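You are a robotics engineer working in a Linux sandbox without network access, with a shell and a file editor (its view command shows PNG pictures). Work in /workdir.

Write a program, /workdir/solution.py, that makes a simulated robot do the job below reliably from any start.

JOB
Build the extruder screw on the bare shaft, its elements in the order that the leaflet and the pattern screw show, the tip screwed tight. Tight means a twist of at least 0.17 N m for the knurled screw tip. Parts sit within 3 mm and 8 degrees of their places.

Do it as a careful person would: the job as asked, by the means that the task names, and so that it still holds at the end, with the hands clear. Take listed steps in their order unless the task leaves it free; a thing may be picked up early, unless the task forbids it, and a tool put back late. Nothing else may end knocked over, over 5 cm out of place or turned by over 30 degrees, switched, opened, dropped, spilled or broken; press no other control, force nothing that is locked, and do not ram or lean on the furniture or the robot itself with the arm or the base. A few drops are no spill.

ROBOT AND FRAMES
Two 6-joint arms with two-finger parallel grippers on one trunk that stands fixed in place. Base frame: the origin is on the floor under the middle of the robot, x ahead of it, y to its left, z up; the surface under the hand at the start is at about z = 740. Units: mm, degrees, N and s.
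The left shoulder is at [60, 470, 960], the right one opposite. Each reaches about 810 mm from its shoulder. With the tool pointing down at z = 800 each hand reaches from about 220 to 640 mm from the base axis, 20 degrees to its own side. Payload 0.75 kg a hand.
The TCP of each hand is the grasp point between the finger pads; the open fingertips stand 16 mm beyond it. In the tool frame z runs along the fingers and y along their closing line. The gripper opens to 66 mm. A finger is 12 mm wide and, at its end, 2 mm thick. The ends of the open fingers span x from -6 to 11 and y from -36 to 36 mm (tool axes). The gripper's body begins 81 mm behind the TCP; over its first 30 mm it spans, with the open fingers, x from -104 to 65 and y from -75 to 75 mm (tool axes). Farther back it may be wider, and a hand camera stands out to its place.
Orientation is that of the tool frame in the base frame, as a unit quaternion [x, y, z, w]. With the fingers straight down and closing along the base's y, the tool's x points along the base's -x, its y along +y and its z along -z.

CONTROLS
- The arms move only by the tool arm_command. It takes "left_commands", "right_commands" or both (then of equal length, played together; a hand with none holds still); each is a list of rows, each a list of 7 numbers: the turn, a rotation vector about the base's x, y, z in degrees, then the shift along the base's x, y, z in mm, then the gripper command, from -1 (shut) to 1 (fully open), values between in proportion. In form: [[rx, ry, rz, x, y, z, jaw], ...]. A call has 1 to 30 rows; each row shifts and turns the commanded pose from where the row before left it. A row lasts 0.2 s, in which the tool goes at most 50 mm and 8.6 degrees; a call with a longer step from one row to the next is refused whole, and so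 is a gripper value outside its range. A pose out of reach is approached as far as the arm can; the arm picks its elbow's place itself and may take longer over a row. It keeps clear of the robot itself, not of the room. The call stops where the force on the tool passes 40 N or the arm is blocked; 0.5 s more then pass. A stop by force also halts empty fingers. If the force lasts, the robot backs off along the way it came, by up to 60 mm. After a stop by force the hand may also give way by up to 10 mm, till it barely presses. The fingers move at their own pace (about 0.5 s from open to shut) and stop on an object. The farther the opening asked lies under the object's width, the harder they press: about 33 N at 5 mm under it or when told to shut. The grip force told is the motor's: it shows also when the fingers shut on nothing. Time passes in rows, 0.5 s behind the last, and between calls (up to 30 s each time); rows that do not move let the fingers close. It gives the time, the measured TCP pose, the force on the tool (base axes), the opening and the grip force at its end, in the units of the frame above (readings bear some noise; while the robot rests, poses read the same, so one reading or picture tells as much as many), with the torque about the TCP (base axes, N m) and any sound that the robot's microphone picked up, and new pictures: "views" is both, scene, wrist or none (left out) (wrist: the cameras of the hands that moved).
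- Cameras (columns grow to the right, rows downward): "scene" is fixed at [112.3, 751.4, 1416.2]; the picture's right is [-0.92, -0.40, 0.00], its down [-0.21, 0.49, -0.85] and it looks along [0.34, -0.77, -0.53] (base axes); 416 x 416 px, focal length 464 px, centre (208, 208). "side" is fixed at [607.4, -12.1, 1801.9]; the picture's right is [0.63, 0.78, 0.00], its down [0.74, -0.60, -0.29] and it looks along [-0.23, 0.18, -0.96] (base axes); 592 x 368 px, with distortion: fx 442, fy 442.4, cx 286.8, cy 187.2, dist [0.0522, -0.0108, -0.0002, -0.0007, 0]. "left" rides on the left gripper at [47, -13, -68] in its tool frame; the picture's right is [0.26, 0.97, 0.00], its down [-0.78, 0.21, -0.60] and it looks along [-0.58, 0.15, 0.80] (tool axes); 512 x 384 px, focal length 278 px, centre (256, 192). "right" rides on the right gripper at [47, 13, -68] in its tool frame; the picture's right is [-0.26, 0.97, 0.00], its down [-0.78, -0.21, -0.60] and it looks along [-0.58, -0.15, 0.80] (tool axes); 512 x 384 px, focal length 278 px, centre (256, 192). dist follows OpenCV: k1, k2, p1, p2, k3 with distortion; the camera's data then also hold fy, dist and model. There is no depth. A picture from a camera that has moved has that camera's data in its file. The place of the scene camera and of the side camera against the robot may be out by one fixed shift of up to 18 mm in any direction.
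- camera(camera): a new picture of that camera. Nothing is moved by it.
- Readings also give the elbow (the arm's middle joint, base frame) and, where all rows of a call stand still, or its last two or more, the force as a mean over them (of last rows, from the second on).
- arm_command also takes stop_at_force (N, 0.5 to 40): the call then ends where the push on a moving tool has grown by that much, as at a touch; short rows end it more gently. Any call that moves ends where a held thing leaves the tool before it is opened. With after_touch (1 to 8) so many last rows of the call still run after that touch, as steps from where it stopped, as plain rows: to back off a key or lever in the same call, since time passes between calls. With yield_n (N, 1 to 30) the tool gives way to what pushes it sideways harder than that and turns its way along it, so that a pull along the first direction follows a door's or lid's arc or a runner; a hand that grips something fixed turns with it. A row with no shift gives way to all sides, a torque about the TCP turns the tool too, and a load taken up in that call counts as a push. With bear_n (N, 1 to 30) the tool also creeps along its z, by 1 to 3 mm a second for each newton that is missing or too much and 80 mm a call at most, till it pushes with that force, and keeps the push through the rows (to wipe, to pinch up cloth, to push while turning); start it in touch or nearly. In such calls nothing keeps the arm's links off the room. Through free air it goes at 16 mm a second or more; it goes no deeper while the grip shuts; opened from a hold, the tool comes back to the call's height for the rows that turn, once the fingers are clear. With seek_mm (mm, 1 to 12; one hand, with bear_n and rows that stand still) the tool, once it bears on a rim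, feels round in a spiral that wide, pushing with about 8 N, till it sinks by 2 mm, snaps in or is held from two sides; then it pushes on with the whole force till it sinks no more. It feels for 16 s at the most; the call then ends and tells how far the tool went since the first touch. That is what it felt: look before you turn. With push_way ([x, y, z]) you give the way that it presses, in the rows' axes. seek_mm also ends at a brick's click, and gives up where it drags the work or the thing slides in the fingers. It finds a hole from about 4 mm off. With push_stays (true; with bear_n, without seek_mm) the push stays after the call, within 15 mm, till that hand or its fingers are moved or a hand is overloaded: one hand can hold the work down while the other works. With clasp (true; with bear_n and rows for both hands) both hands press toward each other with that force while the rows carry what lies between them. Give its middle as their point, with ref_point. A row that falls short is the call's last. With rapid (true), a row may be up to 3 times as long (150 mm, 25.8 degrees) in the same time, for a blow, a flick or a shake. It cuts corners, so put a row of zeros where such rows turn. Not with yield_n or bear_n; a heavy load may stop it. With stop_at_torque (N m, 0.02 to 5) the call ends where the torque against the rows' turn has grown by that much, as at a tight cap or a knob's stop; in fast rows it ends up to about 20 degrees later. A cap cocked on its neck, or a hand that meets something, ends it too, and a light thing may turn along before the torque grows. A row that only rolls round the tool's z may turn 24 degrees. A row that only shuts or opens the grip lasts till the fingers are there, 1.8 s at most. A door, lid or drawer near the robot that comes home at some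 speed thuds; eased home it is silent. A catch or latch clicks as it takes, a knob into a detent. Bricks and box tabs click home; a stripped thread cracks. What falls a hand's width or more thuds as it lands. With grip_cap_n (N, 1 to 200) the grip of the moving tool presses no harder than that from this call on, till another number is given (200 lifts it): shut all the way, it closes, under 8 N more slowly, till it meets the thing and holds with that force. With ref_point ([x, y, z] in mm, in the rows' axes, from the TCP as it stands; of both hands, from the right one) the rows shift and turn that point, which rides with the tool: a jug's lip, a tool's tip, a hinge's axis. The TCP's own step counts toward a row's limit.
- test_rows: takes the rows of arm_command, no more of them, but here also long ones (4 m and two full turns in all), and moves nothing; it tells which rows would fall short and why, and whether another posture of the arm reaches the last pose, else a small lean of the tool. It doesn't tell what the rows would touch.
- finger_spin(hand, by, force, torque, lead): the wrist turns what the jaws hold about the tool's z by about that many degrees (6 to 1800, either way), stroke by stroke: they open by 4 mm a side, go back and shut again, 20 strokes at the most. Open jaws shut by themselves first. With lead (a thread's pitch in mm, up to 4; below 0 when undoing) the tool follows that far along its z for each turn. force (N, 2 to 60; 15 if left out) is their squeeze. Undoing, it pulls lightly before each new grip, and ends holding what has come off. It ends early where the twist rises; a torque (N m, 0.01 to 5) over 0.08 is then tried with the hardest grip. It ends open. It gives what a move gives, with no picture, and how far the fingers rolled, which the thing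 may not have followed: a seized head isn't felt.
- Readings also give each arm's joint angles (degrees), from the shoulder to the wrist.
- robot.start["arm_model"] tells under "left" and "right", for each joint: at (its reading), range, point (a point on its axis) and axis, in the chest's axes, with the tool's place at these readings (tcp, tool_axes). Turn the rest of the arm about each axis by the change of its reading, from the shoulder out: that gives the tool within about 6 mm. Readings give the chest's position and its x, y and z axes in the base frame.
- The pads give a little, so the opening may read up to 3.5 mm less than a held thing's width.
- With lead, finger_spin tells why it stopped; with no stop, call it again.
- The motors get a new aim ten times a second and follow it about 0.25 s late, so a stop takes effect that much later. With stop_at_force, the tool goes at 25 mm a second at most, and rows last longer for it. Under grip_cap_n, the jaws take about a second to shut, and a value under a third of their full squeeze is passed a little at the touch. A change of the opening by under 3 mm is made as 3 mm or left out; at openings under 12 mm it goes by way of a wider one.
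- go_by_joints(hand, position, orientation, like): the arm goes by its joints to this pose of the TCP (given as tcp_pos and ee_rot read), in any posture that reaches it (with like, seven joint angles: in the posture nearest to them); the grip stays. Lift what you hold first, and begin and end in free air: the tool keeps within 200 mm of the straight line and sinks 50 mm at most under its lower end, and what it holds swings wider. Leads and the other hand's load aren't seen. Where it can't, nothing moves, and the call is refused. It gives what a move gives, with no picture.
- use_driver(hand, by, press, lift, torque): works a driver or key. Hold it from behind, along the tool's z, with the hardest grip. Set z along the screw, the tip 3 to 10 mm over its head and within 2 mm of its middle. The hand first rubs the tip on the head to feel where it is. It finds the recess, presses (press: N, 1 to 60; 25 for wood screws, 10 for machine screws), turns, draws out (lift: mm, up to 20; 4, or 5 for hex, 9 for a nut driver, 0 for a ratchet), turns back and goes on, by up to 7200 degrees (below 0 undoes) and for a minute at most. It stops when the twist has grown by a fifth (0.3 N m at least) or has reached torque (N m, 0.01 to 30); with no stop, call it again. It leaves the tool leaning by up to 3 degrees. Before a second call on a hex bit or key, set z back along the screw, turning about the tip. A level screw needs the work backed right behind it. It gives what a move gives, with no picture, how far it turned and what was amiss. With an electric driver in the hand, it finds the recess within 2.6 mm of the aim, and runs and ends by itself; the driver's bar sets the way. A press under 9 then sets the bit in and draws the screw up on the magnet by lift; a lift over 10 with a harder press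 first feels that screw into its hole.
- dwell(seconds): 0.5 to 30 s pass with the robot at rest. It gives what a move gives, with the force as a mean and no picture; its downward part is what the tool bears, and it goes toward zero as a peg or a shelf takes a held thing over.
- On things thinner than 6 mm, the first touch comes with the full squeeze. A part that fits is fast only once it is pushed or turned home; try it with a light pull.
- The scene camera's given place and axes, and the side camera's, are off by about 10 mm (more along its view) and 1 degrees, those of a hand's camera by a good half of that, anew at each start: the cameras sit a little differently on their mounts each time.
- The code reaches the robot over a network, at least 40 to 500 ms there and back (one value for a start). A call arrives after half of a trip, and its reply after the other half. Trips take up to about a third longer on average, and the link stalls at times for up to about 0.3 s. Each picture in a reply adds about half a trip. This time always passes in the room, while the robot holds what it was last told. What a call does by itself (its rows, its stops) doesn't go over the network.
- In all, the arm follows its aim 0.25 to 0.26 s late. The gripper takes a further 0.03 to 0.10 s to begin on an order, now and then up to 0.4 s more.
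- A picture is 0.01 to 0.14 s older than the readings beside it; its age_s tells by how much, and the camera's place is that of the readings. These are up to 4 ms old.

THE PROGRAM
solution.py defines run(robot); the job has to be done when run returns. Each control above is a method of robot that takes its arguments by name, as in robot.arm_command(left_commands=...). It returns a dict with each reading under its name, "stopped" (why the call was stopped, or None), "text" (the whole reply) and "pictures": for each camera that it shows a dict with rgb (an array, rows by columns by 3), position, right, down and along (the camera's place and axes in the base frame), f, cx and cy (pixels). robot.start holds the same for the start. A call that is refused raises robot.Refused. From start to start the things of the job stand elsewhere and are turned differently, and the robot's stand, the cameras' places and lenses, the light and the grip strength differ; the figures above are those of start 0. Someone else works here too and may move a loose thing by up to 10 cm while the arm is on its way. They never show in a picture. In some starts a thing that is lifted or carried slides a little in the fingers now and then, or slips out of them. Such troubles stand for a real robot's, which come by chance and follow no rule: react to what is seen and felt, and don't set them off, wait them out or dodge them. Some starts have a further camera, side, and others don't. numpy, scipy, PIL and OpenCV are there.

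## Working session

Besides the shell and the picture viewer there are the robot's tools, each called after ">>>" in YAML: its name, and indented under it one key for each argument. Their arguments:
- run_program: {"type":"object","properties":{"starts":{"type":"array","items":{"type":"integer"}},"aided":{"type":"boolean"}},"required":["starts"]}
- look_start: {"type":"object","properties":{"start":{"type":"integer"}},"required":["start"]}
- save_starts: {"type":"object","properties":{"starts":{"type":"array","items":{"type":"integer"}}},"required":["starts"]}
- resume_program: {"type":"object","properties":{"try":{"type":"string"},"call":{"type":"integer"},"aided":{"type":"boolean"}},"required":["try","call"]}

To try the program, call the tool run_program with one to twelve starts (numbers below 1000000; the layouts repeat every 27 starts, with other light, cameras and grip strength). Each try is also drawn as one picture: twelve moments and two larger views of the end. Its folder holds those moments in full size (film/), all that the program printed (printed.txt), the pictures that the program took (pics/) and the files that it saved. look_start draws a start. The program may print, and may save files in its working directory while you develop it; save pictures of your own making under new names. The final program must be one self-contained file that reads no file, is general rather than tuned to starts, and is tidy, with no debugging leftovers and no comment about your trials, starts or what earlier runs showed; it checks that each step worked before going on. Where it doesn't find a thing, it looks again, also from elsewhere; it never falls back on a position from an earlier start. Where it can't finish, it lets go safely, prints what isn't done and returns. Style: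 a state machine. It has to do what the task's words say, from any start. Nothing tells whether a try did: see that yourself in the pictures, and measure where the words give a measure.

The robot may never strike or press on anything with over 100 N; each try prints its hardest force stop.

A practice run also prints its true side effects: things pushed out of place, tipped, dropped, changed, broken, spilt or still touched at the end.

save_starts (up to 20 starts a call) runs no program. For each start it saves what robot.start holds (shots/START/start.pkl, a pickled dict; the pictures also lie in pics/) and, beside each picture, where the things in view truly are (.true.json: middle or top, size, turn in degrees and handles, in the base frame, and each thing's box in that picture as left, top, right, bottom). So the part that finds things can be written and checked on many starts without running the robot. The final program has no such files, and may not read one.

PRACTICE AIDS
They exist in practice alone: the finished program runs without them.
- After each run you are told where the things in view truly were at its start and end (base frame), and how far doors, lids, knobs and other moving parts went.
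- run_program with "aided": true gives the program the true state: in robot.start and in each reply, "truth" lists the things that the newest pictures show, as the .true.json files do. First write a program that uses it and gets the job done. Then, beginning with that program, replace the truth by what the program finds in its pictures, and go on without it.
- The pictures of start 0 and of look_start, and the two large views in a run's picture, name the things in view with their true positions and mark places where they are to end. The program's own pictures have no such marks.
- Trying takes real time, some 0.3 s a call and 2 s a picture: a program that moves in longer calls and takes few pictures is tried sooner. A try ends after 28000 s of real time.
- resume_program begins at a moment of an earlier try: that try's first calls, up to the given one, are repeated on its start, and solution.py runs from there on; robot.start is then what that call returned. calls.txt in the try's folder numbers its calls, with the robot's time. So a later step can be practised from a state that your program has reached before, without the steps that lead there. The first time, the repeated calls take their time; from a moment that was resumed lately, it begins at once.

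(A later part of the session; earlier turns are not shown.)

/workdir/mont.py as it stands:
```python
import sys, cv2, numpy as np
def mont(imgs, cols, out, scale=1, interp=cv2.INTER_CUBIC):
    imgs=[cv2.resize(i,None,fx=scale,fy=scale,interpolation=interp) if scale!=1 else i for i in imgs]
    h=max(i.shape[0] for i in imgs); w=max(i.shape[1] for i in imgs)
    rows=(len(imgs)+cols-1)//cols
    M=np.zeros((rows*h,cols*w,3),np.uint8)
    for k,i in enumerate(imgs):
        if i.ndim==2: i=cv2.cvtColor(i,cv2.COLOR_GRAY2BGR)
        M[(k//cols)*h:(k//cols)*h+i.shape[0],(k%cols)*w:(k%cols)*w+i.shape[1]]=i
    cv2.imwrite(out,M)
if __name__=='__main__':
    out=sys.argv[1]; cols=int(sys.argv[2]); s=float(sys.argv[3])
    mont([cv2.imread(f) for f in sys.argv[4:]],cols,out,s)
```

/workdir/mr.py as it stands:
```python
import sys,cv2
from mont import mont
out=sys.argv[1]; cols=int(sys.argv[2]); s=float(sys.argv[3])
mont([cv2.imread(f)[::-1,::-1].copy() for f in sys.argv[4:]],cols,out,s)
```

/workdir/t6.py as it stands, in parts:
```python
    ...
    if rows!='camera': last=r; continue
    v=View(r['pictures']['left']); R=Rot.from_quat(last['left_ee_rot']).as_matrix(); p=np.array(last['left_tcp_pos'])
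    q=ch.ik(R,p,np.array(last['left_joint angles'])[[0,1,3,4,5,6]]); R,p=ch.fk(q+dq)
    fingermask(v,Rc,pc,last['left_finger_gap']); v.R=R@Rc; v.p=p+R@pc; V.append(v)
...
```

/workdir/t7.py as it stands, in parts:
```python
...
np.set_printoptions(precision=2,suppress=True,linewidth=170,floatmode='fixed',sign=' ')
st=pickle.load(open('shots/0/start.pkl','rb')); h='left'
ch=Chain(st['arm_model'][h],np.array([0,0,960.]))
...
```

View /workdir/tmp/a.png

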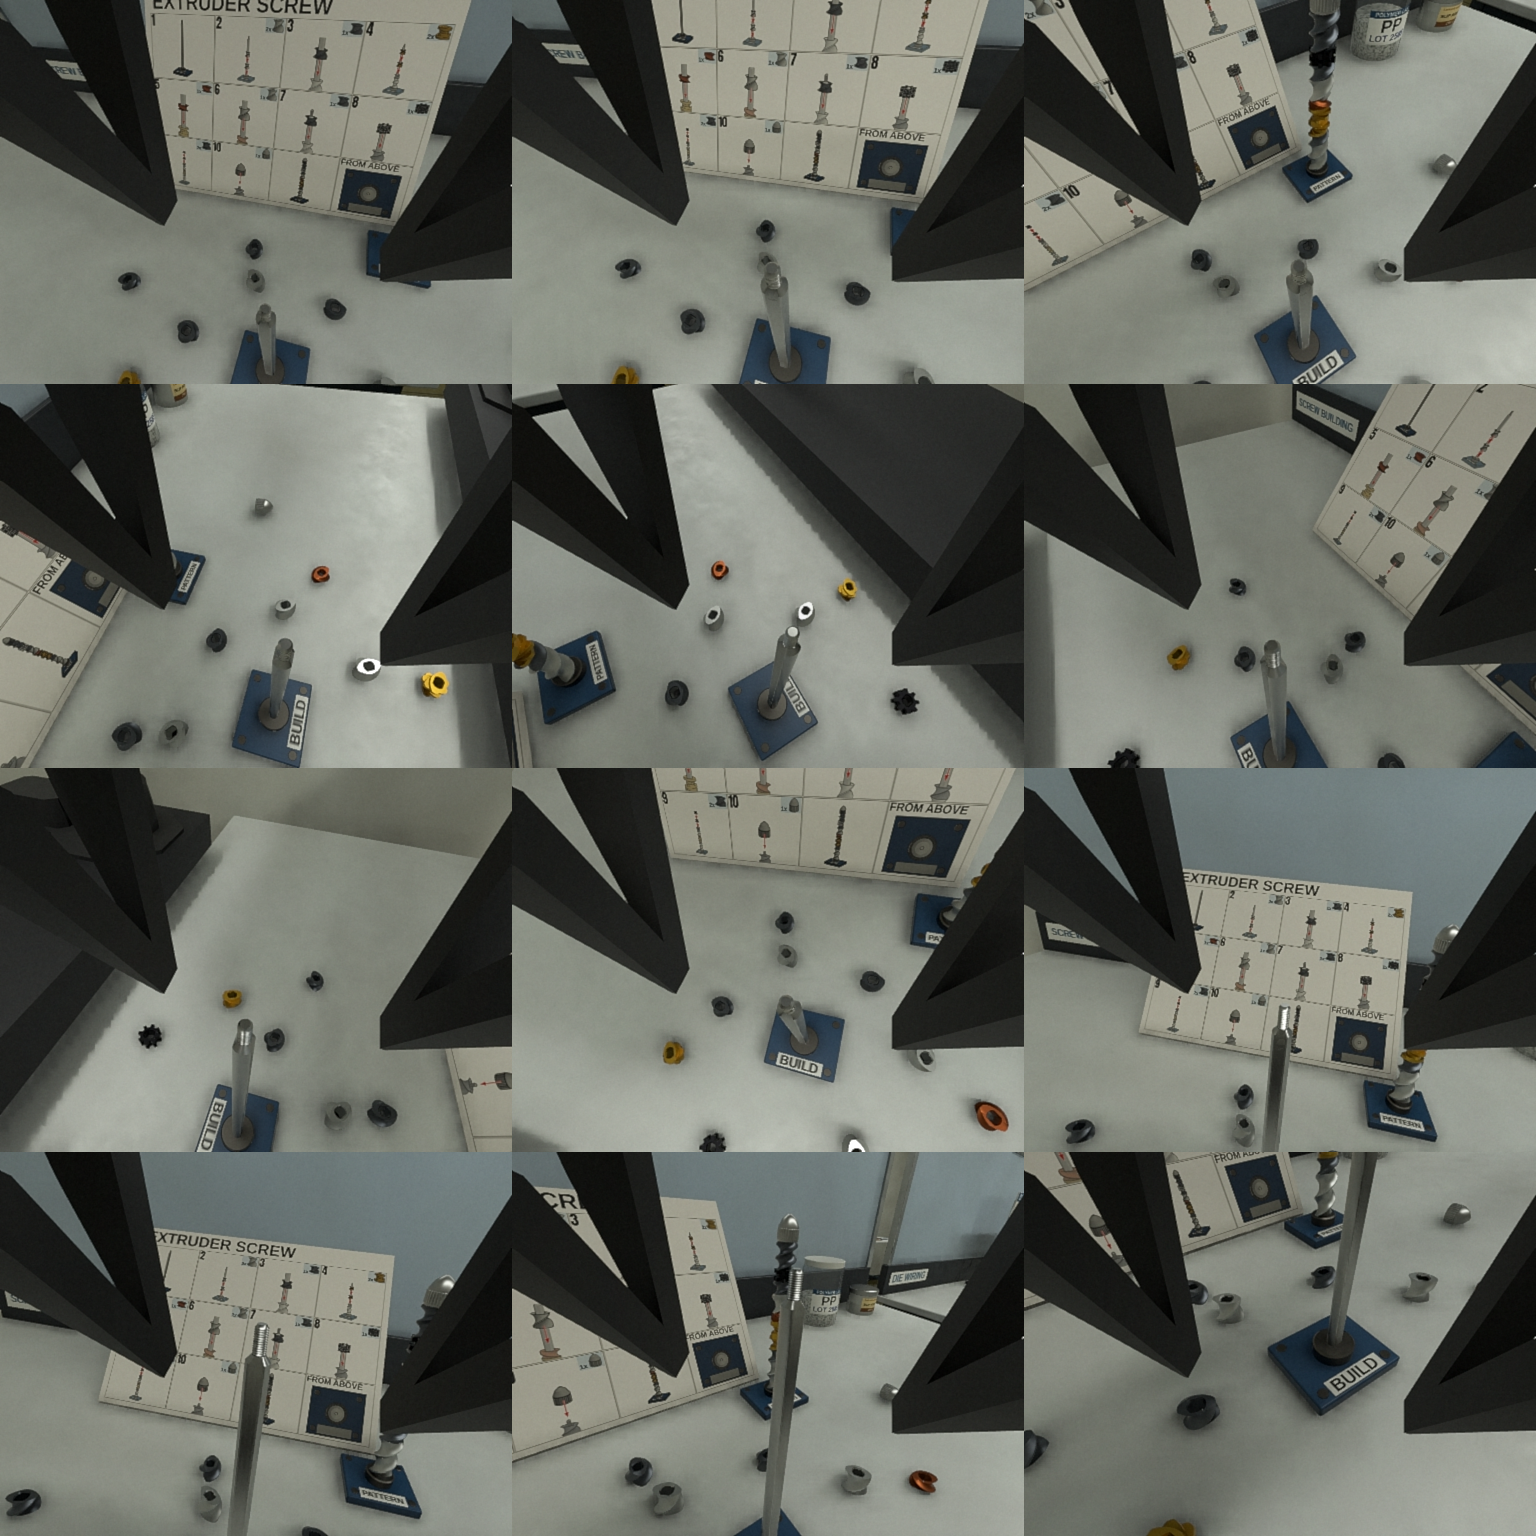

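```bash
cd /workdir && cat > lib1.py <<'EOF'
import numpy as np, cv2, pickle, time
from scipy.spatial.transform import Rotation as Rot
np.set_printoptions(precision=2,suppress=True,linewidth=200)
DOWN=np.array([[-1,0,0],[0,1,0],[0,0,-1.]])
def turn(v): return Rot.from_rotvec(np.radians(v)).as_matrix()
def rotvec(R): return np.degrees(Rot.from_matrix(R).as_rotvec())
def rz(a): return turn([0,0,a])
def ry(a): return turn([0,a,0])
def rx(a): return turn([a,0,0])
def unit(v): return v/np.maximum(np.linalg.norm(v,axis=-1,keepdims=True),1e-12)
def wrap(a,p=360): return (a+p/2)%p-p/2
LOG=[]
_F=open("out.txt","w")
def print(*a):
    _F.write(" ".join(str(x) for x in a)+"\n"); _F.flush()
def save(): pickle.dump(LOG,open('log.pkl','wb'))
J6=[0,1,3,4,5,6]
class Chain:
    def __init__(s,m,chest):
        s.at=np.array(m['at'])[J6]; s.pt=np.array(m['point'])[J6]+chest; s.ax=unit(np.array(m['axis'])[J6]); s.range=np.array(m['range'])[J6]
        s.tcp=np.array(m['tcp'])+chest; u,_,vt=np.linalg.svd(np.array(m['tool_axes']).T); s.axes=u@vt
    def fk(s,q,full=False):
        R=np.eye(3); t=np.zeros(3); A=[];P=[]
        for a,p,Q in zip(s.ax,s.pt,turn(s.ax*(np.asarray(q)-s.at)[:,None])):
            A.append(R@a); P.append(R@p+t)
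            t=t+R@(p-Q@p); R=R@Q
        Rt,pt=R@s.axes,R@s.tcp+t
        if not full: return Rt,pt
        return Rt,pt,np.array(A),np.array(P)
    def ik(s,R,p,q):
        q=np.array(q,float)
        for i in range(30):
            Rt,pt,A,P=s.fk(q,True)
            e=np.r_[rotvec(R@Rt.T),p-pt]
            if np.abs(e).max()<1e-3: break
            J=np.r_[A.T,np.cross(A,pt-P).T*np.pi/180]
            d=np.linalg.solve(J.T@J+1e-6*np.eye(6),J.T@e); q+=d*min(1,20/np.abs(d).max())
        return q
class Arm:
    def __init__(s,robot,h,dq):
        s.r=robot; s.h=h; s.jaw=1.0; s.dq=np.array(dq,float)
        s.ch=Chain(robot.start['arm_model'][h],np.array(robot.start['chest position']))
        s.read(robot.start); s.cR,s.cp=s.rR,s.rp
        s.mid=np.zeros(6); s.half=np.array([.17,.7,.38,.15,.15,.12]); s.way=np.zeros(6)
    def read(s,r):
        s.last=r; h=s.h
        s.rR=Rot.from_quat(r[h+'_ee_rot']).as_matrix(); s.rp=np.array(r[h+'_tcp_pos'],float)
        s.q=s.ch.ik(s.rR,s.rp,np.array(r[h+'_joint angles'])[J6])
        s.R,s.p=s.ch.fk(s.q+s.dq); s.gap=r[h+'_finger_gap']; s.F=np.array(r[h+'_wrist_force']); s.T=np.array(r[h+'_torque'])
    def send(s,rows,**k):
        k.setdefault('views','none')
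        r=s.r.arm_command(**{s.h+'_commands':[[float(v) for v in r] for r in rows]},**k)
        LOG.append((s.h,rows,k,r)); s.read(r)
        for row in rows: s.cR=turn(row[:3])@s.cR; s.cp=s.cp+row[3:6]
        if r['stopped'] or 'short' in r['text']:
            print('!!',r['stopped'],r['text'][:300].split('clock')[0]); s.cR,s.cp=s.rR,s.rp
        return r
    def rows(s,aims):
        out=[]; R,p=s.cR,s.cp
        for a in aims:
            R2,p2=s.ch.fk(a); w=rotvec(R2@R.T); d=p2-p; n=int(max(1,np.ceil(np.linalg.norm(w)/8.4),np.ceil(np.linalg.norm(d)/49)))
            out+=[np.r_[w/n,d/n,s.jaw]]*n; R,p=R2,p2
        return out
    @property
    def aim(s): return s.ch.ik(s.cR,s.cp,s.q)
    def go(s,R,p,step=30,rstep=6,rest=0,**k):
        p=np.array(p,float); d=p-s.p; w=rotvec(R@s.R.T)
        n=int(max(1,np.ceil(np.linalg.norm(d)/step),np.ceil(np.linalg.norm(w)/rstep)))
        q0=q=s.q.copy(); aims=[]; way=np.zeros(6); Q=[]
        for i in range(1,n+1):
            q2=s.ch.ik(turn(w*i/n)@s.R,s.p+d*i/n,q+s.dq)-s.dq
            way=np.where(np.abs(q2-q)>0.02,np.sign(q2-q),way); q=q2
            aims.append(q-s.mid+way*s.half)
        rows=s.rows(aims)+[np.r_[np.zeros(6),s.jaw]]*rest
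        for i in range(0,len(rows),30):
            r=s.send(rows[i:i+30],**k)
            if r['stopped']: return False
        e=s.q-s.aim; moved=(s.q-q0)*way
        s.dbg=(s.q-q,e,way)
        if not k.get('stop_at_force'):
            s.mid=np.where(way!=0,e+way*s.half,s.mid)
        s.way=way
        return True
    def settle(s,R,p,tol=0.4,n=6,**k):
        out=[]
        for i in range(n):
            s.go(R,p,**k); e=s.p-p; a=rotvec(s.R@R.T); out.append(round(float(np.linalg.norm(e)),1))
            if np.linalg.norm(e)<tol and np.linalg.norm(a)<0.4: break
        print('settle',np.array(p),out,e,a,'mid',s.mid,'F',s.F)
    def grip(s,jaw,rest=1,**k):
        s.jaw=jaw; s.send([np.r_[np.zeros(6),jaw]]*rest,**k)
    def pic(s,cam=None):
        r=s.r.camera(camera=cam or s.h); LOG.append((s.h,'camera',cam,r)); s.truth=r.get('truth'); return r['pictures'][cam or s.h]
    def near(s,p):
        if not s.truth: return None
        t=min(s.truth,key=lambda t:np.linalg.norm(np.array(t['centre'])-p)); return {k:t[k] for k in ('name','centre','yaw','tilt')}
DQ={'left':[1.4,.74,-.73,-4.45,.79,.19],'right':[1.96,.19,.15,-5.08,-1.08,5.03]}
EOF
cat > ex5.py <<'EOF'
def run(robot):
    L=Arm(robot,'left',DQ['left']); Rr=Arm(robot,'right',DQ['right'])
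    Rr.go(DOWN,[330,-400,1100])
    try:
      for (x,y,yaw,h) in [(443,315,-72,16),(337,249,27,20),(258,171,0,14)]:
        L.go(L.R,[L.p[0],L.p[1],1060]); L.go(DOWN,[x,y,1060])
        for da in (0,90,45):
            t=[t for t in (getattr(L,'truth',None) or robot.start['truth']) if np.hypot(t['centre'][0]-x,t['centre'][1]-y)<15][0]
            yaw=t['yaw']; x,y=t['centre'][:2]
            R=rz(wrap(yaw+90+da-40,180)+40)@DOWN
            L.go(R,[x,y,830]); L.settle(R,[x,y,790]); L.pic()
            L.settle(R,[x,y,759],step=10); L.pic()
            L.grip(-1); print(L.last['text'].split('right_')[0][:600]); L.pic(); print('gap',L.gap,'da',da,L.near(L.p),L.p,rotvec(L.R@R.T))
            L.go(R,[x,y,800]); L.pic(); print('lifted gap',L.gap,L.near(L.p),L.p,rotvec(L.R@R.T))
            L.go(R,[x,y,768]); L.settle(R,[x,y,759],step=3,n=3); L.grip(0.4); L.go(R,[x,y,800]); L.pic(); print('put',L.near(L.p))
    finally: save()
EOF
cat lib1.py ex5.py > solution.py
```

```text
(no output)
```

>>> run_program:
  starts: [0]
  aided: true

```text
start 0: the program ran to its end; ended at 219 s after 238 calls; force stops 0; side effects: none; picture: runs/008_start0/film.png
truly, at the start (base frame, mm): feed element middle [485.0, 143.0, 752.0], turned -129.0 degrees; feed element middle [300.0, 29.0, 752.0], turned 28.0 degrees; metering element middle [443.0, 315.0, 748.0], turned -72.0 degrees; kneading block middle [337.0, 249.0, 750.0], turned 27.0 degrees; kneading block middle [227.0, 26.0, 750.0], turned 66.0 degrees; reverse element middle [366.0, -90.0, 746.0], turned 53.0 degrees; feed element middle [403.0, -23.0, 752.0], turned -144.0 degrees; metering element middle [404.0, 208.0, 748.0], turned -106.0 degrees; toothed mixer middle [258.0, 171.0, 747.0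], turned 8.0 degrees; metering element middle [476.0, 37.0, 748.0], turned 91.0 degrees; metering element middle [533.0, 159.0, 748.0], turned -173.0 degrees; knurled screw tip middle [474.0, -197.0, 752.0], turned -162.0 degrees
truly, at the end (base frame, mm): feed element middle [485.0, 143.0, 752.0], turned -129.0 degrees; feed element middle [300.0, 29.0, 752.0], turned 28.0 degrees; metering element middle [445.0, 314.0, 748.0], turned -68.0 degrees; kneading block middle [341.0, 249.0, 750.0], turned 28.0 degrees; kneading block middle [227.0, 26.0, 750.0], turned 66.0 degrees; reverse element middle [366.0, -90.0, 746.0], turned 53.0 degrees; feed element middle [403.0, -23.0, 752.0], turned -144.0 degrees; metering element middle [404.0, 208.0, 748.0], turned -106.0 degrees; toothed mixer middle [256.0, 171.0, 747.0], turned 8.0 degrees; metering element middle [476.0, 37.0, 748.0], turned 91.0 degrees; metering element middle [533.0, 159.0, 748.0], turned -173.0 degrees; knurled screw tip middle [474.0, -197.0, 752.0], turned -162.0 degrees
```

```bash
cd /workdir && cut -c1-230 runs/008_start0/out.txt | grep -v "^left_\|^clock" | head -90; python3 mr.py tmp/a.png 4 0.75 $(ls runs/008_start0/pics/*left.png | awk 'NR>1 && (NR-2)%5==3')
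```

```text
settle [443. 315. 790.] [1.0, 0.9, 0.8, 2.0, 0.9, 0.7] [-0.26 -0.54  0.29] [-0.15  0.08  0.09] mid [-0.12 -0.42  1.26  0.23 -0.43 -0.21] F [-7.8  1.9  1.5]
settle [443. 315. 759.] [0.8, 1.2, 0.4, 0.8, 1.4, 1.6] [-0.45  0.92 -1.26] [-0.13 -0.11 -0.18] mid [-0.19 -0.43  1.55  0.33 -0.96 -0.55] F [ 1.2 -0.5  3. ]

gap 23.6 da 0 {'name': 'metering element', 'centre': [443.0, 315.0, 748.0], 'yaw': -72.0, 'tilt': 0} [441.08 316.46 756.26] [ 0.06  0.15 -0.18]
lifted gap 23.6 {'name': 'metering element', 'centre': [446.0, 313.0, 791.0], 'yaw': -72.0, 'tilt': 0} [443.52 314.34 799.72] [0.37 0.2  0.33]
settle [443. 315. 759.] [0.9, 1.2, 0.7] [0.03 0.54 0.37] [ 0.09  0.12 -0.01] mid [-0.2  -0.32  1.29  0.45 -0.8  -0.3 ] F [ 1.9  0.1 -5.3]
put {'name': 'metering element', 'centre': [446.0, 315.0, 748.0], 'yaw': -72.0, 'tilt': 0}
settle [446. 315. 790.] [1.8, 2.1, 1.9, 0.4, 1.3, 1.4] [-0.73 -1.13  0.4 ] [0.03 0.11 0.17] mid [ 0.42  0.13  0.44 -1.37  0.57  1.61] F [ 8.5 -2.7 -5.8]
settle [446. 315. 759.] [1.9, 1.3, 1.4, 1.6, 0.7, 0.2] [-0.   -0.2  -0.06] [0.07 0.   0.27] mid [ 0.45  0.1   0.37 -1.7   0.58  1.98] F [ 4.6 -1.  -2.2]

gap 23.6 da 90 {'name': 'metering element', 'centre': [444.0, 315.0, 748.0], 'yaw': -72.0, 'tilt': 0} [444.88 314.79 759.13] [0.03 0.33 0.28]
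lifted gap 23.6 {'name': 'metering element', 'centre': [445.0, 315.0, 788.0], 'yaw': -73.0, 'tilt': 0} [446.5  314.26 799.64] [ 0.03  0.01 -0.32]
settle [446. 315. 759.] [0.5, 0.7, 0.4] [ 0.3   0.21 -0.06] [ 0.07  0.01 -0.07] mid [ 0.27  0.07  0.29 -1.52  0.75  1.59] F [ 6.5 -3.4 -5.3]
put {'name': 'metering element', 'centre': [445.0, 315.0, 748.0], 'yaw': -72.0, 'tilt': 0}
settle [445. 315. 790.] [2.1, 1.6, 2.3, 1.0, 1.4, 1.2] [ 0.18 -0.41  1.11] [0.03 0.11 0.06] mid [ 0.27 -0.26  0.89 -1.17 -0.41  1.2 ] F [-0.5 -0.8 -5.9]
settle [445. 315. 759.] [2.7, 0.6, 1.1, 0.6, 1.5, 1.1] [ 0.47  0.7  -0.77] [ 0.    0.08 -0.04] mid [ 0.02 -0.12  0.86 -0.81 -0.04  0.7 ] F [1.9 0.3 3.7]

gap 23.6 da 45 {'name': 'metering element', 'centre': [446.0, 316.0, 748.0], 'yaw': -68.0, 'tilt': 0} [444.68 315.97 757.85] [ 0.05 -0.01 -0.05]
lifted gap 23.6 {'name': 'metering element', 'centre': [446.0, 314.0, 790.0], 'yaw': -68.0, 'tilt': 0} [445.19 313.36 800.15] [-0.15 -0.44  0.01]
settle [445. 315. 759.] [2.5, 2.4, 0.9] [-0.62  0.08  0.61] [ 0.27 -0.18  0.06] mid [ 0.27 -0.34  1.23 -1.25 -0.49  1.28] F [ 7.1 -2.4 -5.4]
put {'name': 'metering element', 'centre': [445.0, 314.0, 748.0], 'yaw': -68.0, 'tilt': 0}
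settle [337. 249. 790.] [1.4, 0.9, 0.8, 0.7, 1.0, 0.9] [-0.11  0.79 -0.38] [0.08 0.26 0.05] mid [ 0.45  0.05  0.07 -1.77  1.38  2.09] F [-6.3  2.8  1.6]
settle [337. 249. 759.] [1.4, 1.1, 4.8, 3.7, 1.2, 0.7] [ 0.54  0.16 -0.37] [ 0.25  0.04 -0.03] mid [ 0.51 -0.16  0.36 -2.29  1.12  2.52] F [-5.1  4.   3.2]

gap 24.0 da 0 {'name': 'kneading block', 'centre': [338.0, 249.0, 750.0], 'yaw': 27.0, 'tilt': 0} [337.99 248.76 758.21] [ 0.16  0.11 -0.28]
lifted gap 24.0 {'name': 'kneading block', 'centre': [337.0, 247.0, 792.0], 'yaw': 27.0, 'tilt': 1} [337.24 247.27 799.81] [-0.22  0.45 -0.11]
settle [337. 249. 759.] [1.2, 1.0, 1.4] [-0.27  1.31  0.34] [ 0.12 -0.14 -0.09] mid [ 0.44 -0.11  0.23 -2.25  1.34  2.45] F [ 6.  -4.2 -5.9]
put {'name': 'kneading block', 'centre': [337.0, 250.0, 750.0], 'yaw': 27.0, 'tilt': 0}
settle [337. 250. 790.] [4.0, 1.2, 0.5, 0.7, 1.9, 1.1] [-0.57  0.77 -0.45] [0.19 0.17 0.19] mid [ 0.08 -0.38  1.05 -0.54 -0.34  0.55] F [-0.6  0.  -6.1]
settle [337. 250. 759.] [0.5, 1.0, 0.7, 1.9, 2.3, 1.7] [ 1.03 -0.64  1.23] [ 0.05 -0.09 -0.18] mid [ 0.03 -0.42  0.86 -0.81 -0.23  0.81] F [-0.9  0.4 -5.7]

gap 23.6 da 90 {'name': 'kneading block', 'centre': [339.0, 246.0, 750.0], 'yaw': 27.0, 'tilt': 1} [338.88 248.13 761.9 ] [-0.25 -0.27 -0.29]
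lifted gap 23.6 {'name': 'kneading block', 'centre': [338.0, 248.0, 790.0], 'yaw': 27.0, 'tilt': 0} [337.47 249.09 801.21] [-0.03 -0.09 -0.08]
settle [337. 250. 759.] [2.6, 1.9, 1.3] [ 1.13 -0.47 -0.51] [-0.1   0.02  0.16] mid [ 0.12 -0.93  0.86 -0.61 -0.23  0.56] F [-8.2  5.2 13.3]
put {'name': 'kneading block', 'centre': [338.0, 248.0, 750.0], 'yaw': 28.0, 'tilt': 0}
settle [338. 248. 790.] [2.0, 1.8, 1.8, 1.6, 1.6, 1.1] [-0.06 -0.78  0.8 ] [-0.24 -0.07 -0.39] mid [-0.41 -0.62  1.07  0.77 -0.28 -0.99] F [ 6.3 -5.1 -4.4]
settle [338. 248. 759.] [2.0, 0.9, 1.3, 1.6, 3.0, 1.4] [-0.82  0.5  -1.  ] [ 0.12  0.25 -0.16] mid [-0.4  -0.61  1.1   0.85 -0.43 -0.94] F [-1.9  1.4  1.9]

gap 23.9 da 45 {'name': 'kneading block', 'centre': [337.0, 248.0, 750.0], 'yaw': 28.0, 'tilt': 1} [336.05 249.42 757.41] [ 0.43  0.66 -0.04]
lifted gap 23.9 {'name': 'kneading block', 'centre': [340.0, 247.0, 792.0], 'yaw': 28.0, 'tilt': 1} [338.93 248.68 799.63] [ 0.33 -0.01  0.29]
settle [338. 248. 759.] [1.3, 0.3] [-0.15  0.2   0.22] [0.22 0.1  0.08] mid [-0.39 -0.4   0.95  0.74 -0.3  -1.16] F [ 5.9 -4.4 -6.7]
put {'name': 'kneading block', 'centre': [341.0, 249.0, 750.0], 'yaw': 28.0, 'tilt': 0}
settle [258. 171. 790.] [1.1, 0.9, 1.2, 0.5, 0.8, 1.4] [ 0.65 -1.    0.79] [-0.2  -0.21 -0.19] mid [ 0.28 -0.07 -0.15 -1.67  1.35  1.67] F [ 2.1 -2.2 -5.3]
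settle [258. 171. 759.] [3.4, 3.4, 0.5, 1.7, 0.3] [ 0.04 -0.17  0.28] [ 0.2   0.15 -0.18] mid [ 0.28 -0.11  0.01 -1.99  1.52  1.84] F [-1.6  1.8 -1.6]

gap 24.0 da 0 {'name': 'toothed mixer', 'centre': [259.0, 170.0, 747.0], 'yaw': 8.0, 'tilt': 0} [258.19 170.32 759.46] [ 0.04  0.15 -0.26]
lifted gap 24.0 {'name': 'toothed mixer', 'centre': [259.0, 170.0, 787.0], 'yaw': 8.0, 'tilt': 0} [258.25 169.59 799.34] [-0.08 -0.05 -0.11]
settle [258. 171. 759.] [1.8, 0.8, 1.1] [-1.02  0.31  0.07] [0.02 0.15 0.05] mid [ 0.22 -0.13  0.08 -1.56  1.08  1.64] F [-2.9  3.3  2.2]
put {'name': 'toothed mixer', 'centre': [258.0, 172.0, 747.0], 'yaw': 8.0, 'tilt': 0}
settle [258. 172. 790.] [3.2, 1.0, 0.8, 1.6, 0.2] [ 0.03 -0.22  0.07] [-0.16  0.12  0.  ] mid [ 0.12 -0.67  0.93 -0.39 -0.22  0.45] F [1.  1.3 2.7]
settle [258. 172. 759.] [1.8, 0.5, 0.6, 1.1, 1.4, 1.5] [ 0.94 -1.07 -0.29] [ 0.15 -0.19  0.02] mid [ 0.13 -0.29  0.77 -0.73 -0.18  0.87] F [-2.5  5.2  3.7]

gap 23.6 da 90 {'name': 'toothed mixer', 'centre': [258.0, 169.0, 747.0], 'yaw': 8.0, 'tilt': 0} [259.09 170.56 758.78] [ 0.04 -0.08 -0.11]
lifted gap 23.6 {'name': 'toothed mixer', 'centre': [256.0, 171.0, 789.0], 'yaw': 8.0, 'tilt': 1} [257.82 171.84 801.46] [-0.1   0.02 -0.12]
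settle [258. 172. 759.] [0.4, 0.8, 1.1] [-1.05  0.17  0.07] [-0.09  0.05  0.  ] mid [ 0.28 -0.68  1.13 -0.7  -0.2   0.91] F [ 4.5 -6.8 -5.2]
put {'name': 'toothed mixer', 'centre': [256.0, 171.0, 747.0], 'yaw': 8.0, 'tilt': 0}
settle [256. 171. 790.] [1.9, 0.6, 1.3, 2.1, 1.6, 1.2] [ 0.66 -0.82  0.51] [-0.21 -0.24 -0.15] mid [-0.36 -0.67  1.06  0.76  0.09 -1.26] F [ 1.4 -0.8  3.3]
settle [256. 171. 759.] [1.2, 1.8, 1.3, 0.6, 1.6, 0.4] [-0.12 -0.38  0.03] [-0.3   0.25  0.44] mid [-0.33 -0.69  1.05  1.08 -0.1  -1.05] F [ 1.2 -2.6 -1. ]

gap 23.9 da 45 {'name': 'toothed mixer', 'centre': [256.0, 172.0, 747.0], 'yaw': 8.0, 'tilt': 0} [256.55 172.23 758.75] [-0.04  0.28  0.2 ]
lifted gap 23.9 {'name': 'toothed mixer', 'centre': [257.0, 172.0, 787.0], 'yaw': 8.0, 'tilt': 1} [257.14 171.65 799.21] [ 0.14 -0.19 -0.06]
settle [256. 171. 759.] [2.7, 1.4, 0.6] [ 0.03  0.59 -0.  ] [0.13 0.08 0.09] mid [-0.3  -0.57  1.07  0.55 -0.1  -0.84] F [-0.8  2.6  0.3]
put {'name': 'toothed mixer', 'centre': [256.0, 171.0, 747.0], 'yaw': 8.0, 'tilt': 0}
```

View /workdir/tmp/a.png

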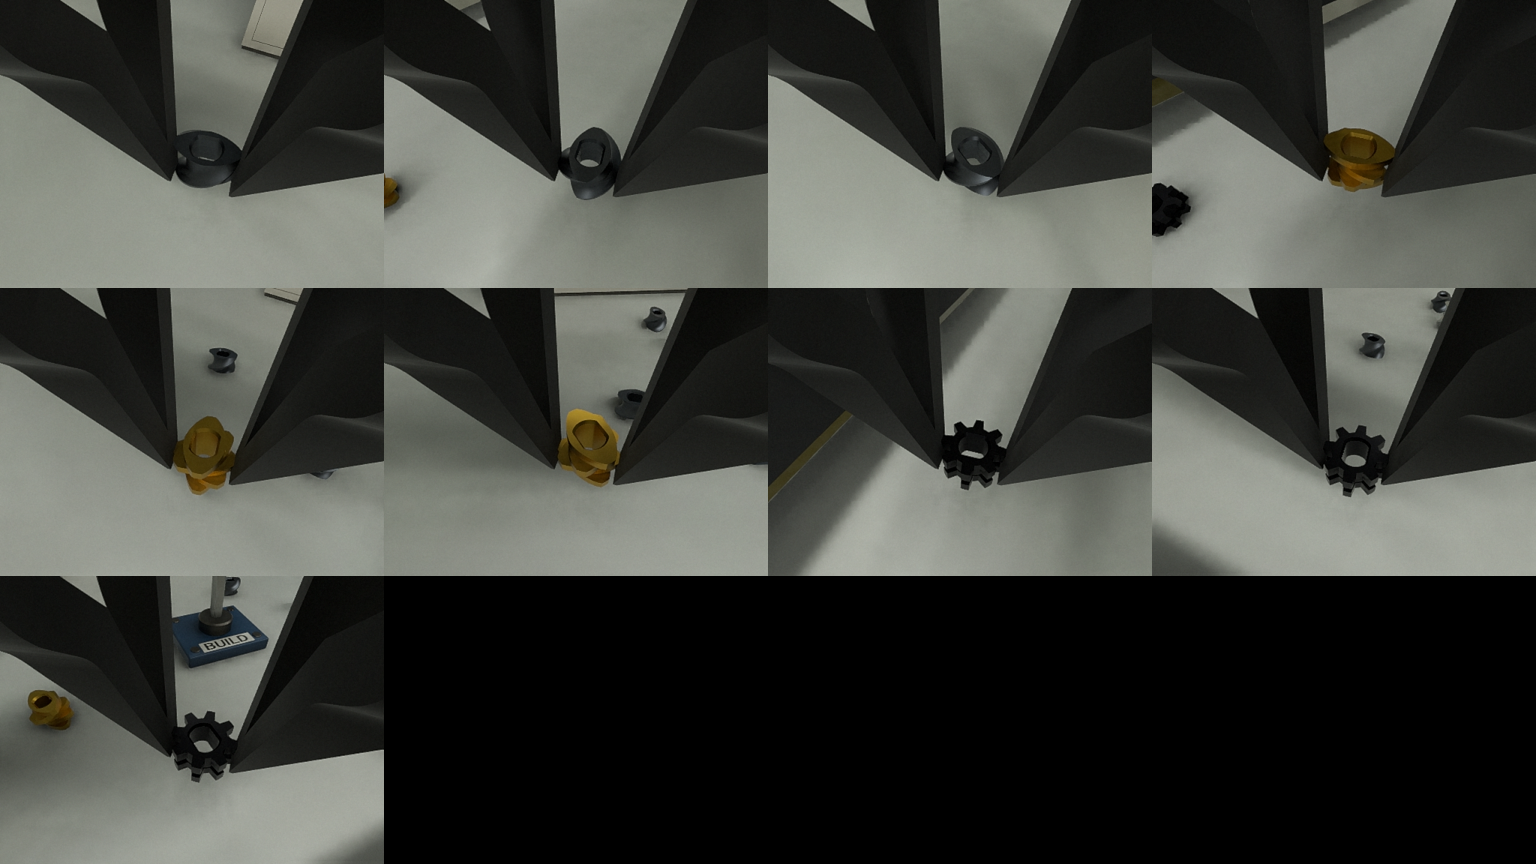

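```bash
cd /workdir && cat > t9.py <<'EOF'
import pickle,sys,builtins
src=open('lib1.py').read().replace('_F=open("out.txt","w")','').replace('def print(','def _p(')
exec(src)
L=pickle.load(open('runs/008_start0/log.pkl','rb')); st=pickle.load(open('shots/0/start.pkl','rb'))
ch=Chain(st['arm_model']['left'],np.array([0,0,960.]))
cR=Rot.from_quat(st['left_ee_rot']).as_matrix(); cp=np.array(st['left_tcp_pos']); pq=pa=None; k=0
print(L[1][3]['text'])
for h,rows,kw,r in L:
    if h!='left' or rows=='camera': continue
    for row in rows: cR=turn(row[:3])@cR; cp=cp+row[3:6]
    j=np.array(r['left_joint angles'])[J6]
    q=ch.ik(Rot.from_quat(r['left_ee_rot']).as_matrix(),np.array(r['left_tcp_pos']),j); a=ch.ik(cR,cp,q)
    if pq is not None and 3<k<48: print(len(rows),'da',a-pa,'dq',q-pq,'e',q-a,'q-j',q-j)
    pq,pa=q,a; k+=1
p=[r for h,rows,kw,r in L if rows=='camera'][0]['pictures']['left']
print({k:v for k,v in p.items() if k!='rgb'})
EOF
python3 t9.py
```

```text
clock: 4.0
left_tcp_pos: [301.8, 182.7, 1060.7]
left_ee_rot: [-0.007, 1.0, 0.007, -0.009]
left_wrist_force: [7.1, -7.4, 3.7]
left_torque: [0.07, 0.15, 0.0]
left_finger_gap: 66.0
left_grip_force: 0.0
left_joint angles: [49.8, 3.9, 0.0, 85.1, 0.3, 92.3, 50.5]
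left_elbow: [110.8, 408.9, 1254.9]
right_tcp_pos: [322.5, -395.6, 1108.3]
right_ee_rot: [-0.031, 0.998, 0.048, -0.016]
right_wrist_force: [7.5, 2.0, 3.2]
right_torque: [-0.01, -0.26, -0.06]
right_finger_gap: 66.0
right_grip_force: 0.0
right_joint angles: [11.6, -15.3, 0.0, 97.3, 5.9, 98.8, 8.9]
right_elbow: [39.0, -474.0, 1265.0]
left joints allow a turn about the tool's z of: [220.0, -120.0]
chest position: [-0.0, 0.0, 959.9]
chest axes: [[1.0, 0.0, 0.0], [0.0, 1.0, 0.0], [0.0, 0.0, 1.0]]
1 da [ 0.18 -1.57  0.82 -0.41  0.34 -0.11] dq [-0.   -0.09  0.1  -0.01 -0.27  0.13] e [-0.19  0.39  0.74  0.5  -0.53 -0.29] q-j [ 0.01  0.03  0.01 -0.01  0.   -0.02]
1 da [-0.   -0.08 -0.8  -0.1   0.3  -0.12] dq [ 0.01 -0.13 -0.04 -0.36  0.44  0.14] e [-0.17  0.34  1.51  0.24 -0.39 -0.03] q-j [ 0.02  0.    0.07  0.03 -0.06  0.02]
1 da [ 0.    1.45  0.38  0.56 -0.43 -0.27] dq [ 0.03  0.08 -0.19  0.4  -0.32 -0.11] e [-0.14 -1.03  0.94  0.08 -0.28  0.13] q-j [ 0.05  0.09 -0.02 -0.07  0.02  0.01]
1 da [-0.17 -1.43  0.38 -0.44  0.49 -0.15] dq [ 0.02 -0.09  0.34 -0.38  0.19 -0.3 ] e [ 0.05  0.31  0.9   0.14 -0.58 -0.02] q-j [ 0.08 -0.01  0.02 -0.05  0.01  0.01]
1 da [-0.05  1.46 -0.91  0.54 -0.15  0.38] dq [-0.05  0.03 -0.17  0.48  0.06  0.07] e [ 0.05 -1.12  1.64  0.08 -0.36 -0.33] q-j [ 0.02  0.02 -0.05  0.03  0.07 -0.02]
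4 da [ 0.17  4.19  1.05 -0.53 -4.58  0.07] dq [ 0.1   4.17  0.42 -0.36 -4.56 -0.01] e [-0.02 -1.14  1.01  0.25 -0.34 -0.41] q-j [ 0.12 -0.01  0.07 -0.14 -0.09  0.17]
1 da [-0.17 -0.68 -0.89  0.43  0.36  0.08] dq [-0.06  0.   -0.29  0.04  0.12  0.28] e [ 0.09 -0.46  1.62 -0.13 -0.58 -0.22] q-j [ 0.05 -0.   -0.01 -0.09 -0.07  0.04]
1 da [-0.03  0.    0.92  0.08 -0.36 -0.44] dq [-0.25  0.02  0.13  0.64 -0.09 -0.84] e [-0.13 -0.44  0.83  0.42 -0.31 -0.62] q-j [-0.09  0.01  0.01  0.05  0.04 -0.1 ]
1 da [ 0.55  0.    0.03 -0.86  0.33  0.89] dq [ 0.34 -0.    0.23 -1.   -0.27  1.19] e [-0.34 -0.44  1.02  0.28 -0.91 -0.32] q-j [ 0.05  0.01 -0.06 -0.05 -0.03 -0.01]
1 da [-0.47 -0.   -0.96  0.74  0.3  -0.78] dq [-0.02 -0.03 -0.38  0.52  0.6  -0.5 ] e [ 0.11 -0.47  1.6   0.06 -0.61 -0.04] q-j [ 0.03 -0.02  0.06  0.07 -0.13 -0.1 ]
1 da [-0.11  0.7   0.94 -0.38 -0.6  -0.05] dq [-0.24  0.04  0.51  0.04 -0.79 -0.44] e [-0.02 -1.13  1.17  0.48 -0.81 -0.43] q-j [-0.01  0.02 -0.03  0.11 -0.02 -0.15]
1 da [ 0.  0. -0. -0.  0.  0.] dq [ 0.04  0.15  0.12 -0.12  0.04  0.13] e [ 0.02 -0.98  1.3   0.36 -0.77 -0.31] q-j [ 0.03 -0.03  0.1  -0.01 -0.08  0.08]
2 da [ 0.47 -6.84 -1.58  0.03  6.71  0.64] dq [ 0.27 -5.29 -1.42 -0.36  6.88  1.02] e [-0.17  0.57  1.46 -0.02 -0.61  0.07] q-j [ 0.01 -0.02  0.08 -0.06 -0.1   0.  ]
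2 da [-0.53  5.29  1.71  0.15 -5.46 -0.99] dq [-0.34  3.71  1.08  0.26 -5.11 -1.03] e [ 0.01 -1.02  0.83  0.09 -0.26  0.03] q-j [ 0.07 -0.01  0.06 -0.   -0.12  0.07]
4 da [ 0.49  1.42 -0.88  0.09 -1.31  0.52] dq [ 0.16  1.36 -0.03  0.02 -1.69  0.07] e [-0.32 -1.08  1.68  0.01 -0.64 -0.42] q-j [ 0.03 -0.05  0.03 -0.08 -0.01  0.14]
1 da [-0.17  0.06 -0.09  0.08  0.68  0.21] dq [-0.06  0.14 -0.01  0.42  0.37  0.22] e [-0.21 -1.01  1.76  0.36 -0.95 -0.42] q-j [-0.04 -0.02  0.02  0.04 -0.04 -0.15]
1 da [ 0.17 -1.47 -0.08 -0.64 -0.14 -0.12] dq [ 0.   -0.08 -0.17 -0.4   0.26 -0.02] e [-0.37  0.38  1.67  0.6  -0.55 -0.32] q-j [-0.03 -0.1   0.05  0.13  0.02 -0.17]
1 da [ 0.  0. -0. -0.  0.  0.] dq [ 0.12 -0.   -0.06 -0.56 -0.12  0.18] e [-0.25  0.38  1.61  0.04 -0.67 -0.14] q-j [-0.01 -0.    0.09 -0.03 -0.1   0.01]
2 da [-0.29 -5.42 -0.4   0.36  6.07 -0.11] dq [-0.1  -5.33 -0.46  0.61  5.91 -0.45] e [-0.06  0.47  1.55  0.29 -0.83 -0.48] q-j [-0.   -0.03  0.03  0.08 -0.08 -0.14]
16 da [ 0.03 -3.27 -1.6  -0.14  4.71 90.37] dq [ 0.34 -2.89 -2.4  -1.68  6.02 91.62] e [ 0.26  0.84  0.75 -1.24  0.48  0.77] q-j [ 0.04 -0.02  0.03 -0.1  -0.06  0.08]
2 da [-0.17  5.84  2.8   0.15 -7.67 -1.73] dq [-0.01  4.39  2.03 -0.28 -7.1  -0.74] e [ 0.42 -0.61 -0.03 -1.67  1.04  1.76] q-j [ 0.03 -0.03 -0.04  0.03  0.03 -0.06]
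1 da [-0.47  0.05 -0.36  1.97 -0.26 -0.75] dq [-0.19  0.04  0.16  1.78 -0.93 -0.52] e [ 0.69 -0.62  0.5  -1.87  0.37  1.99] q-j [ 0.03  0.01  0.02 -0.1  -0.    0.12]
1 da [-0.28 -0.69 -0.38  0.19  0.97 -0.23] dq [-0.33 -0.04  0.    0.3   0.96 -0.6 ] e [ 0.64  0.04  0.88 -1.76  0.37  1.62] q-j [ 0.   -0.03  0.02  0.    0.06 -0.09]
1 da [ 0.4   0.7  -0.15 -0.41 -0.59  0.61] dq [-0.03  0.03 -0.1   0.13 -0.26 -0.13] e [ 0.21 -0.64  0.93 -1.22  0.7   0.88] q-j [-0.03 -0.    0.03 -0.07 -0.1  -0.01]
1 da [ 0.08  0.02 -0.05 -0.24 -0.04  0.5 ] dq [-0.05  0.12 -0.11 -0.26 -0.21  0.79] e [ 0.08 -0.54  0.87 -1.25  0.53  1.17] q-j [-0.08  0.02  0.02  0.07 -0.1  -0.02]
1 da [ 0.13 -1.5   0.82  0.32  0.47 -0.53] dq [ 0.31 -0.13  0.01  0.05  0.36  0.03] e [ 0.25  0.83  0.06 -1.52  0.42  1.73] q-j [-0.07 -0.01 -0.07  0.12  0.06 -0.09]
4 da [-0.51  5.56  0.32 -0.17 -4.89 -0.33] dq [-0.3   3.99  0.69 -0.09 -4.74 -0.75] e [ 0.47 -0.74  0.44 -1.44  0.58  1.31] q-j [-0.07 -0.03  0.02  0.03 -0.08 -0.04]
1 da [ 0.47  0.17 -1.13  0.15  0.44  0.66] dq [ 0.27  0.36 -0.89 -0.15  0.71  0.92] e [ 0.27 -0.55  0.68 -1.74  0.85  1.58] q-j [ 0.    0.04 -0.16 -0.12  0.13  0.08]
1 da [-0.49 -1.59  1.28  0.22 -0.87 -0.74] dq [-0.18 -0.07  0.63  0.08 -1.02 -0.37] e [ 0.58  0.96  0.04 -1.87  0.7   1.95] q-j [ 0.03 -0.04  0.07 -0.04 -0.09  0.01]
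1 da [ 0.37 -0.12 -0.88  0.14  0.75 -0.13] dq [ 0.07 -0.3  -0.12  0.3   0.48 -0.28] e [ 0.28  0.79  0.8  -1.72  0.44  1.8 ] q-j [-0.   -0.03  0.05  0.06 -0.   -0.07]
1 da [-0.38  1.58  0.38 -0.46 -0.33  0.39] dq [-0.1   0.2  -0.07 -0.2  -0.04  0.05] e [ 0.56 -0.6   0.34 -1.46  0.73  1.46] q-j [-0.    0.07 -0.02 -0.05  0.05 -0.12]
1 da [ 0.4  -0.72  0.38  0.34  0.16  0.1 ] dq [ 0.11  0.01  0.03 -0.05  0.05  0.5 ] e [ 0.28  0.13 -0.01 -1.85  0.62  1.86] q-j [ 0.01  0.08  0.01  0.01  0.   -0.02]
1 da [-0. -0.  0. -0. -0.  0.] dq [-0.02 -0.03  0.01  0.23  0.31 -0.18] e [ 0.26  0.1   0.   -1.62  0.92  1.68] q-j [-0.    0.05 -0.08 -0.06  0.11  0.1 ]
2 da [-0.22 -6.09 -1.21 -0.21  6.03 -0.63] dq [ 0.04 -5.23 -0.66 -0.17  5.6  -0.44] e [ 0.53  0.96  0.55 -1.58  0.49  1.87] q-j [ 0.03  0.02 -0.05 -0.03  0.01  0.06]
2 da [-0.17  5.4   1.44  0.18 -5.    0.46] dq [-0.14  3.75  0.9  -0.05 -4.49  0.37] e [ 0.55 -0.69  0.01 -1.81  1.    1.78] q-j [-0.01 -0.03  0.05  0.01  0.02  0.03]
4 da [ 0.24  1.48 -0.96  0.15 -1.46 -0.39] dq [ 0.01  1.43 -0.13  0.04 -1.55  0.16] e [ 0.33 -0.74  0.84 -1.92  0.9   2.32] q-j [-0.   -0.01  0.02 -0.04 -0.03  0.09]
1 da [ 0.17  0.05 -0.07  0.04  0.4  -0.31] dq [-0.04  0.11 -0.15  0.38  0.02 -0.9 ] e [ 0.11 -0.68  0.76 -1.57  0.52  1.73] q-j [-0.04  0.   -0.03  0.04 -0.02 -0.11]
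1 da [ 0.1  -1.46  0.84 -0.64  0.08  0.83] dq [ 0.09 -0.   -0.01 -0.43  0.16  0.57] e [ 0.1   0.77 -0.09 -1.37  0.6   1.47] q-j [-0.05 -0.    0.06  0.01 -0.06 -0.04]
1 da [ 0. -0.  0. -0. -0.  0.] dq [ 0.    0.02  0.13  0.03  0.22 -0.18] e [ 0.1   0.79  0.04 -1.33  0.82  1.29] q-j [-0.05  0.02 -0.11  0.04  0.16 -0.02]
2 da [-0.16 -5.44 -1.16  0.39  5.81  0.03] dq [-0.02 -5.57 -0.29  0.09  5.37  0.07] e [ 0.24  0.66  0.91 -1.64  0.38  1.34] q-j [-0.07  0.05 -0.    0.02 -0.07 -0.15]
8 da [  0.05  -3.58  -1.04  -0.17   4.75 -45.06] dq [  0.    -3.76  -0.61   0.69   3.81 -45.74] e [ 0.19  0.47  1.34 -0.78 -0.55  0.66] q-j [-0.07 -0.01 -0.01  0.01 -0.06 -0.08]
2 da [ 0.17  6.42  1.57 -0.15 -5.44  1.15] dq [ 0.07  4.9   0.82 -0.18 -4.64  1.17] e [ 0.09 -1.05  0.59 -0.81  0.25  0.68] q-j [-0.   -0.02  0.   -0.07 -0.    0.09]
1 da [-0.16  0.12 -0.38 -0.52 -0.5  -0.5 ] dq [-0.04  0.03  0.19 -0.69 -1.21 -0.02] e [ 0.2  -1.14  1.17 -0.98 -0.46  1.16] q-j [-0.05 -0.09  0.2  -0.06 -0.21  0.07]
1 da [ 0.17  0.09 -0.38  0.47  1.01 -0.24] dq [-0.03  0.19 -0.14  0.94  0.97 -1.23] e [ 0.   -1.04  1.41 -0.51 -0.5   0.18] q-j [-0.08 -0.    0.06  0.08 -0.05 -0.16]
{'position': array([404. , 287.2, 863. ]), 'right': array([-0.6 ,  0.8 , -0.04]), 'down': array([0.64, 0.52, 0.56]), 'along': array([ 0.47,  0.31, -0.83]), 'f': 278.1, 'cx': 256.0, 'cy': 192.0, 'age_s': 0.093}
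```

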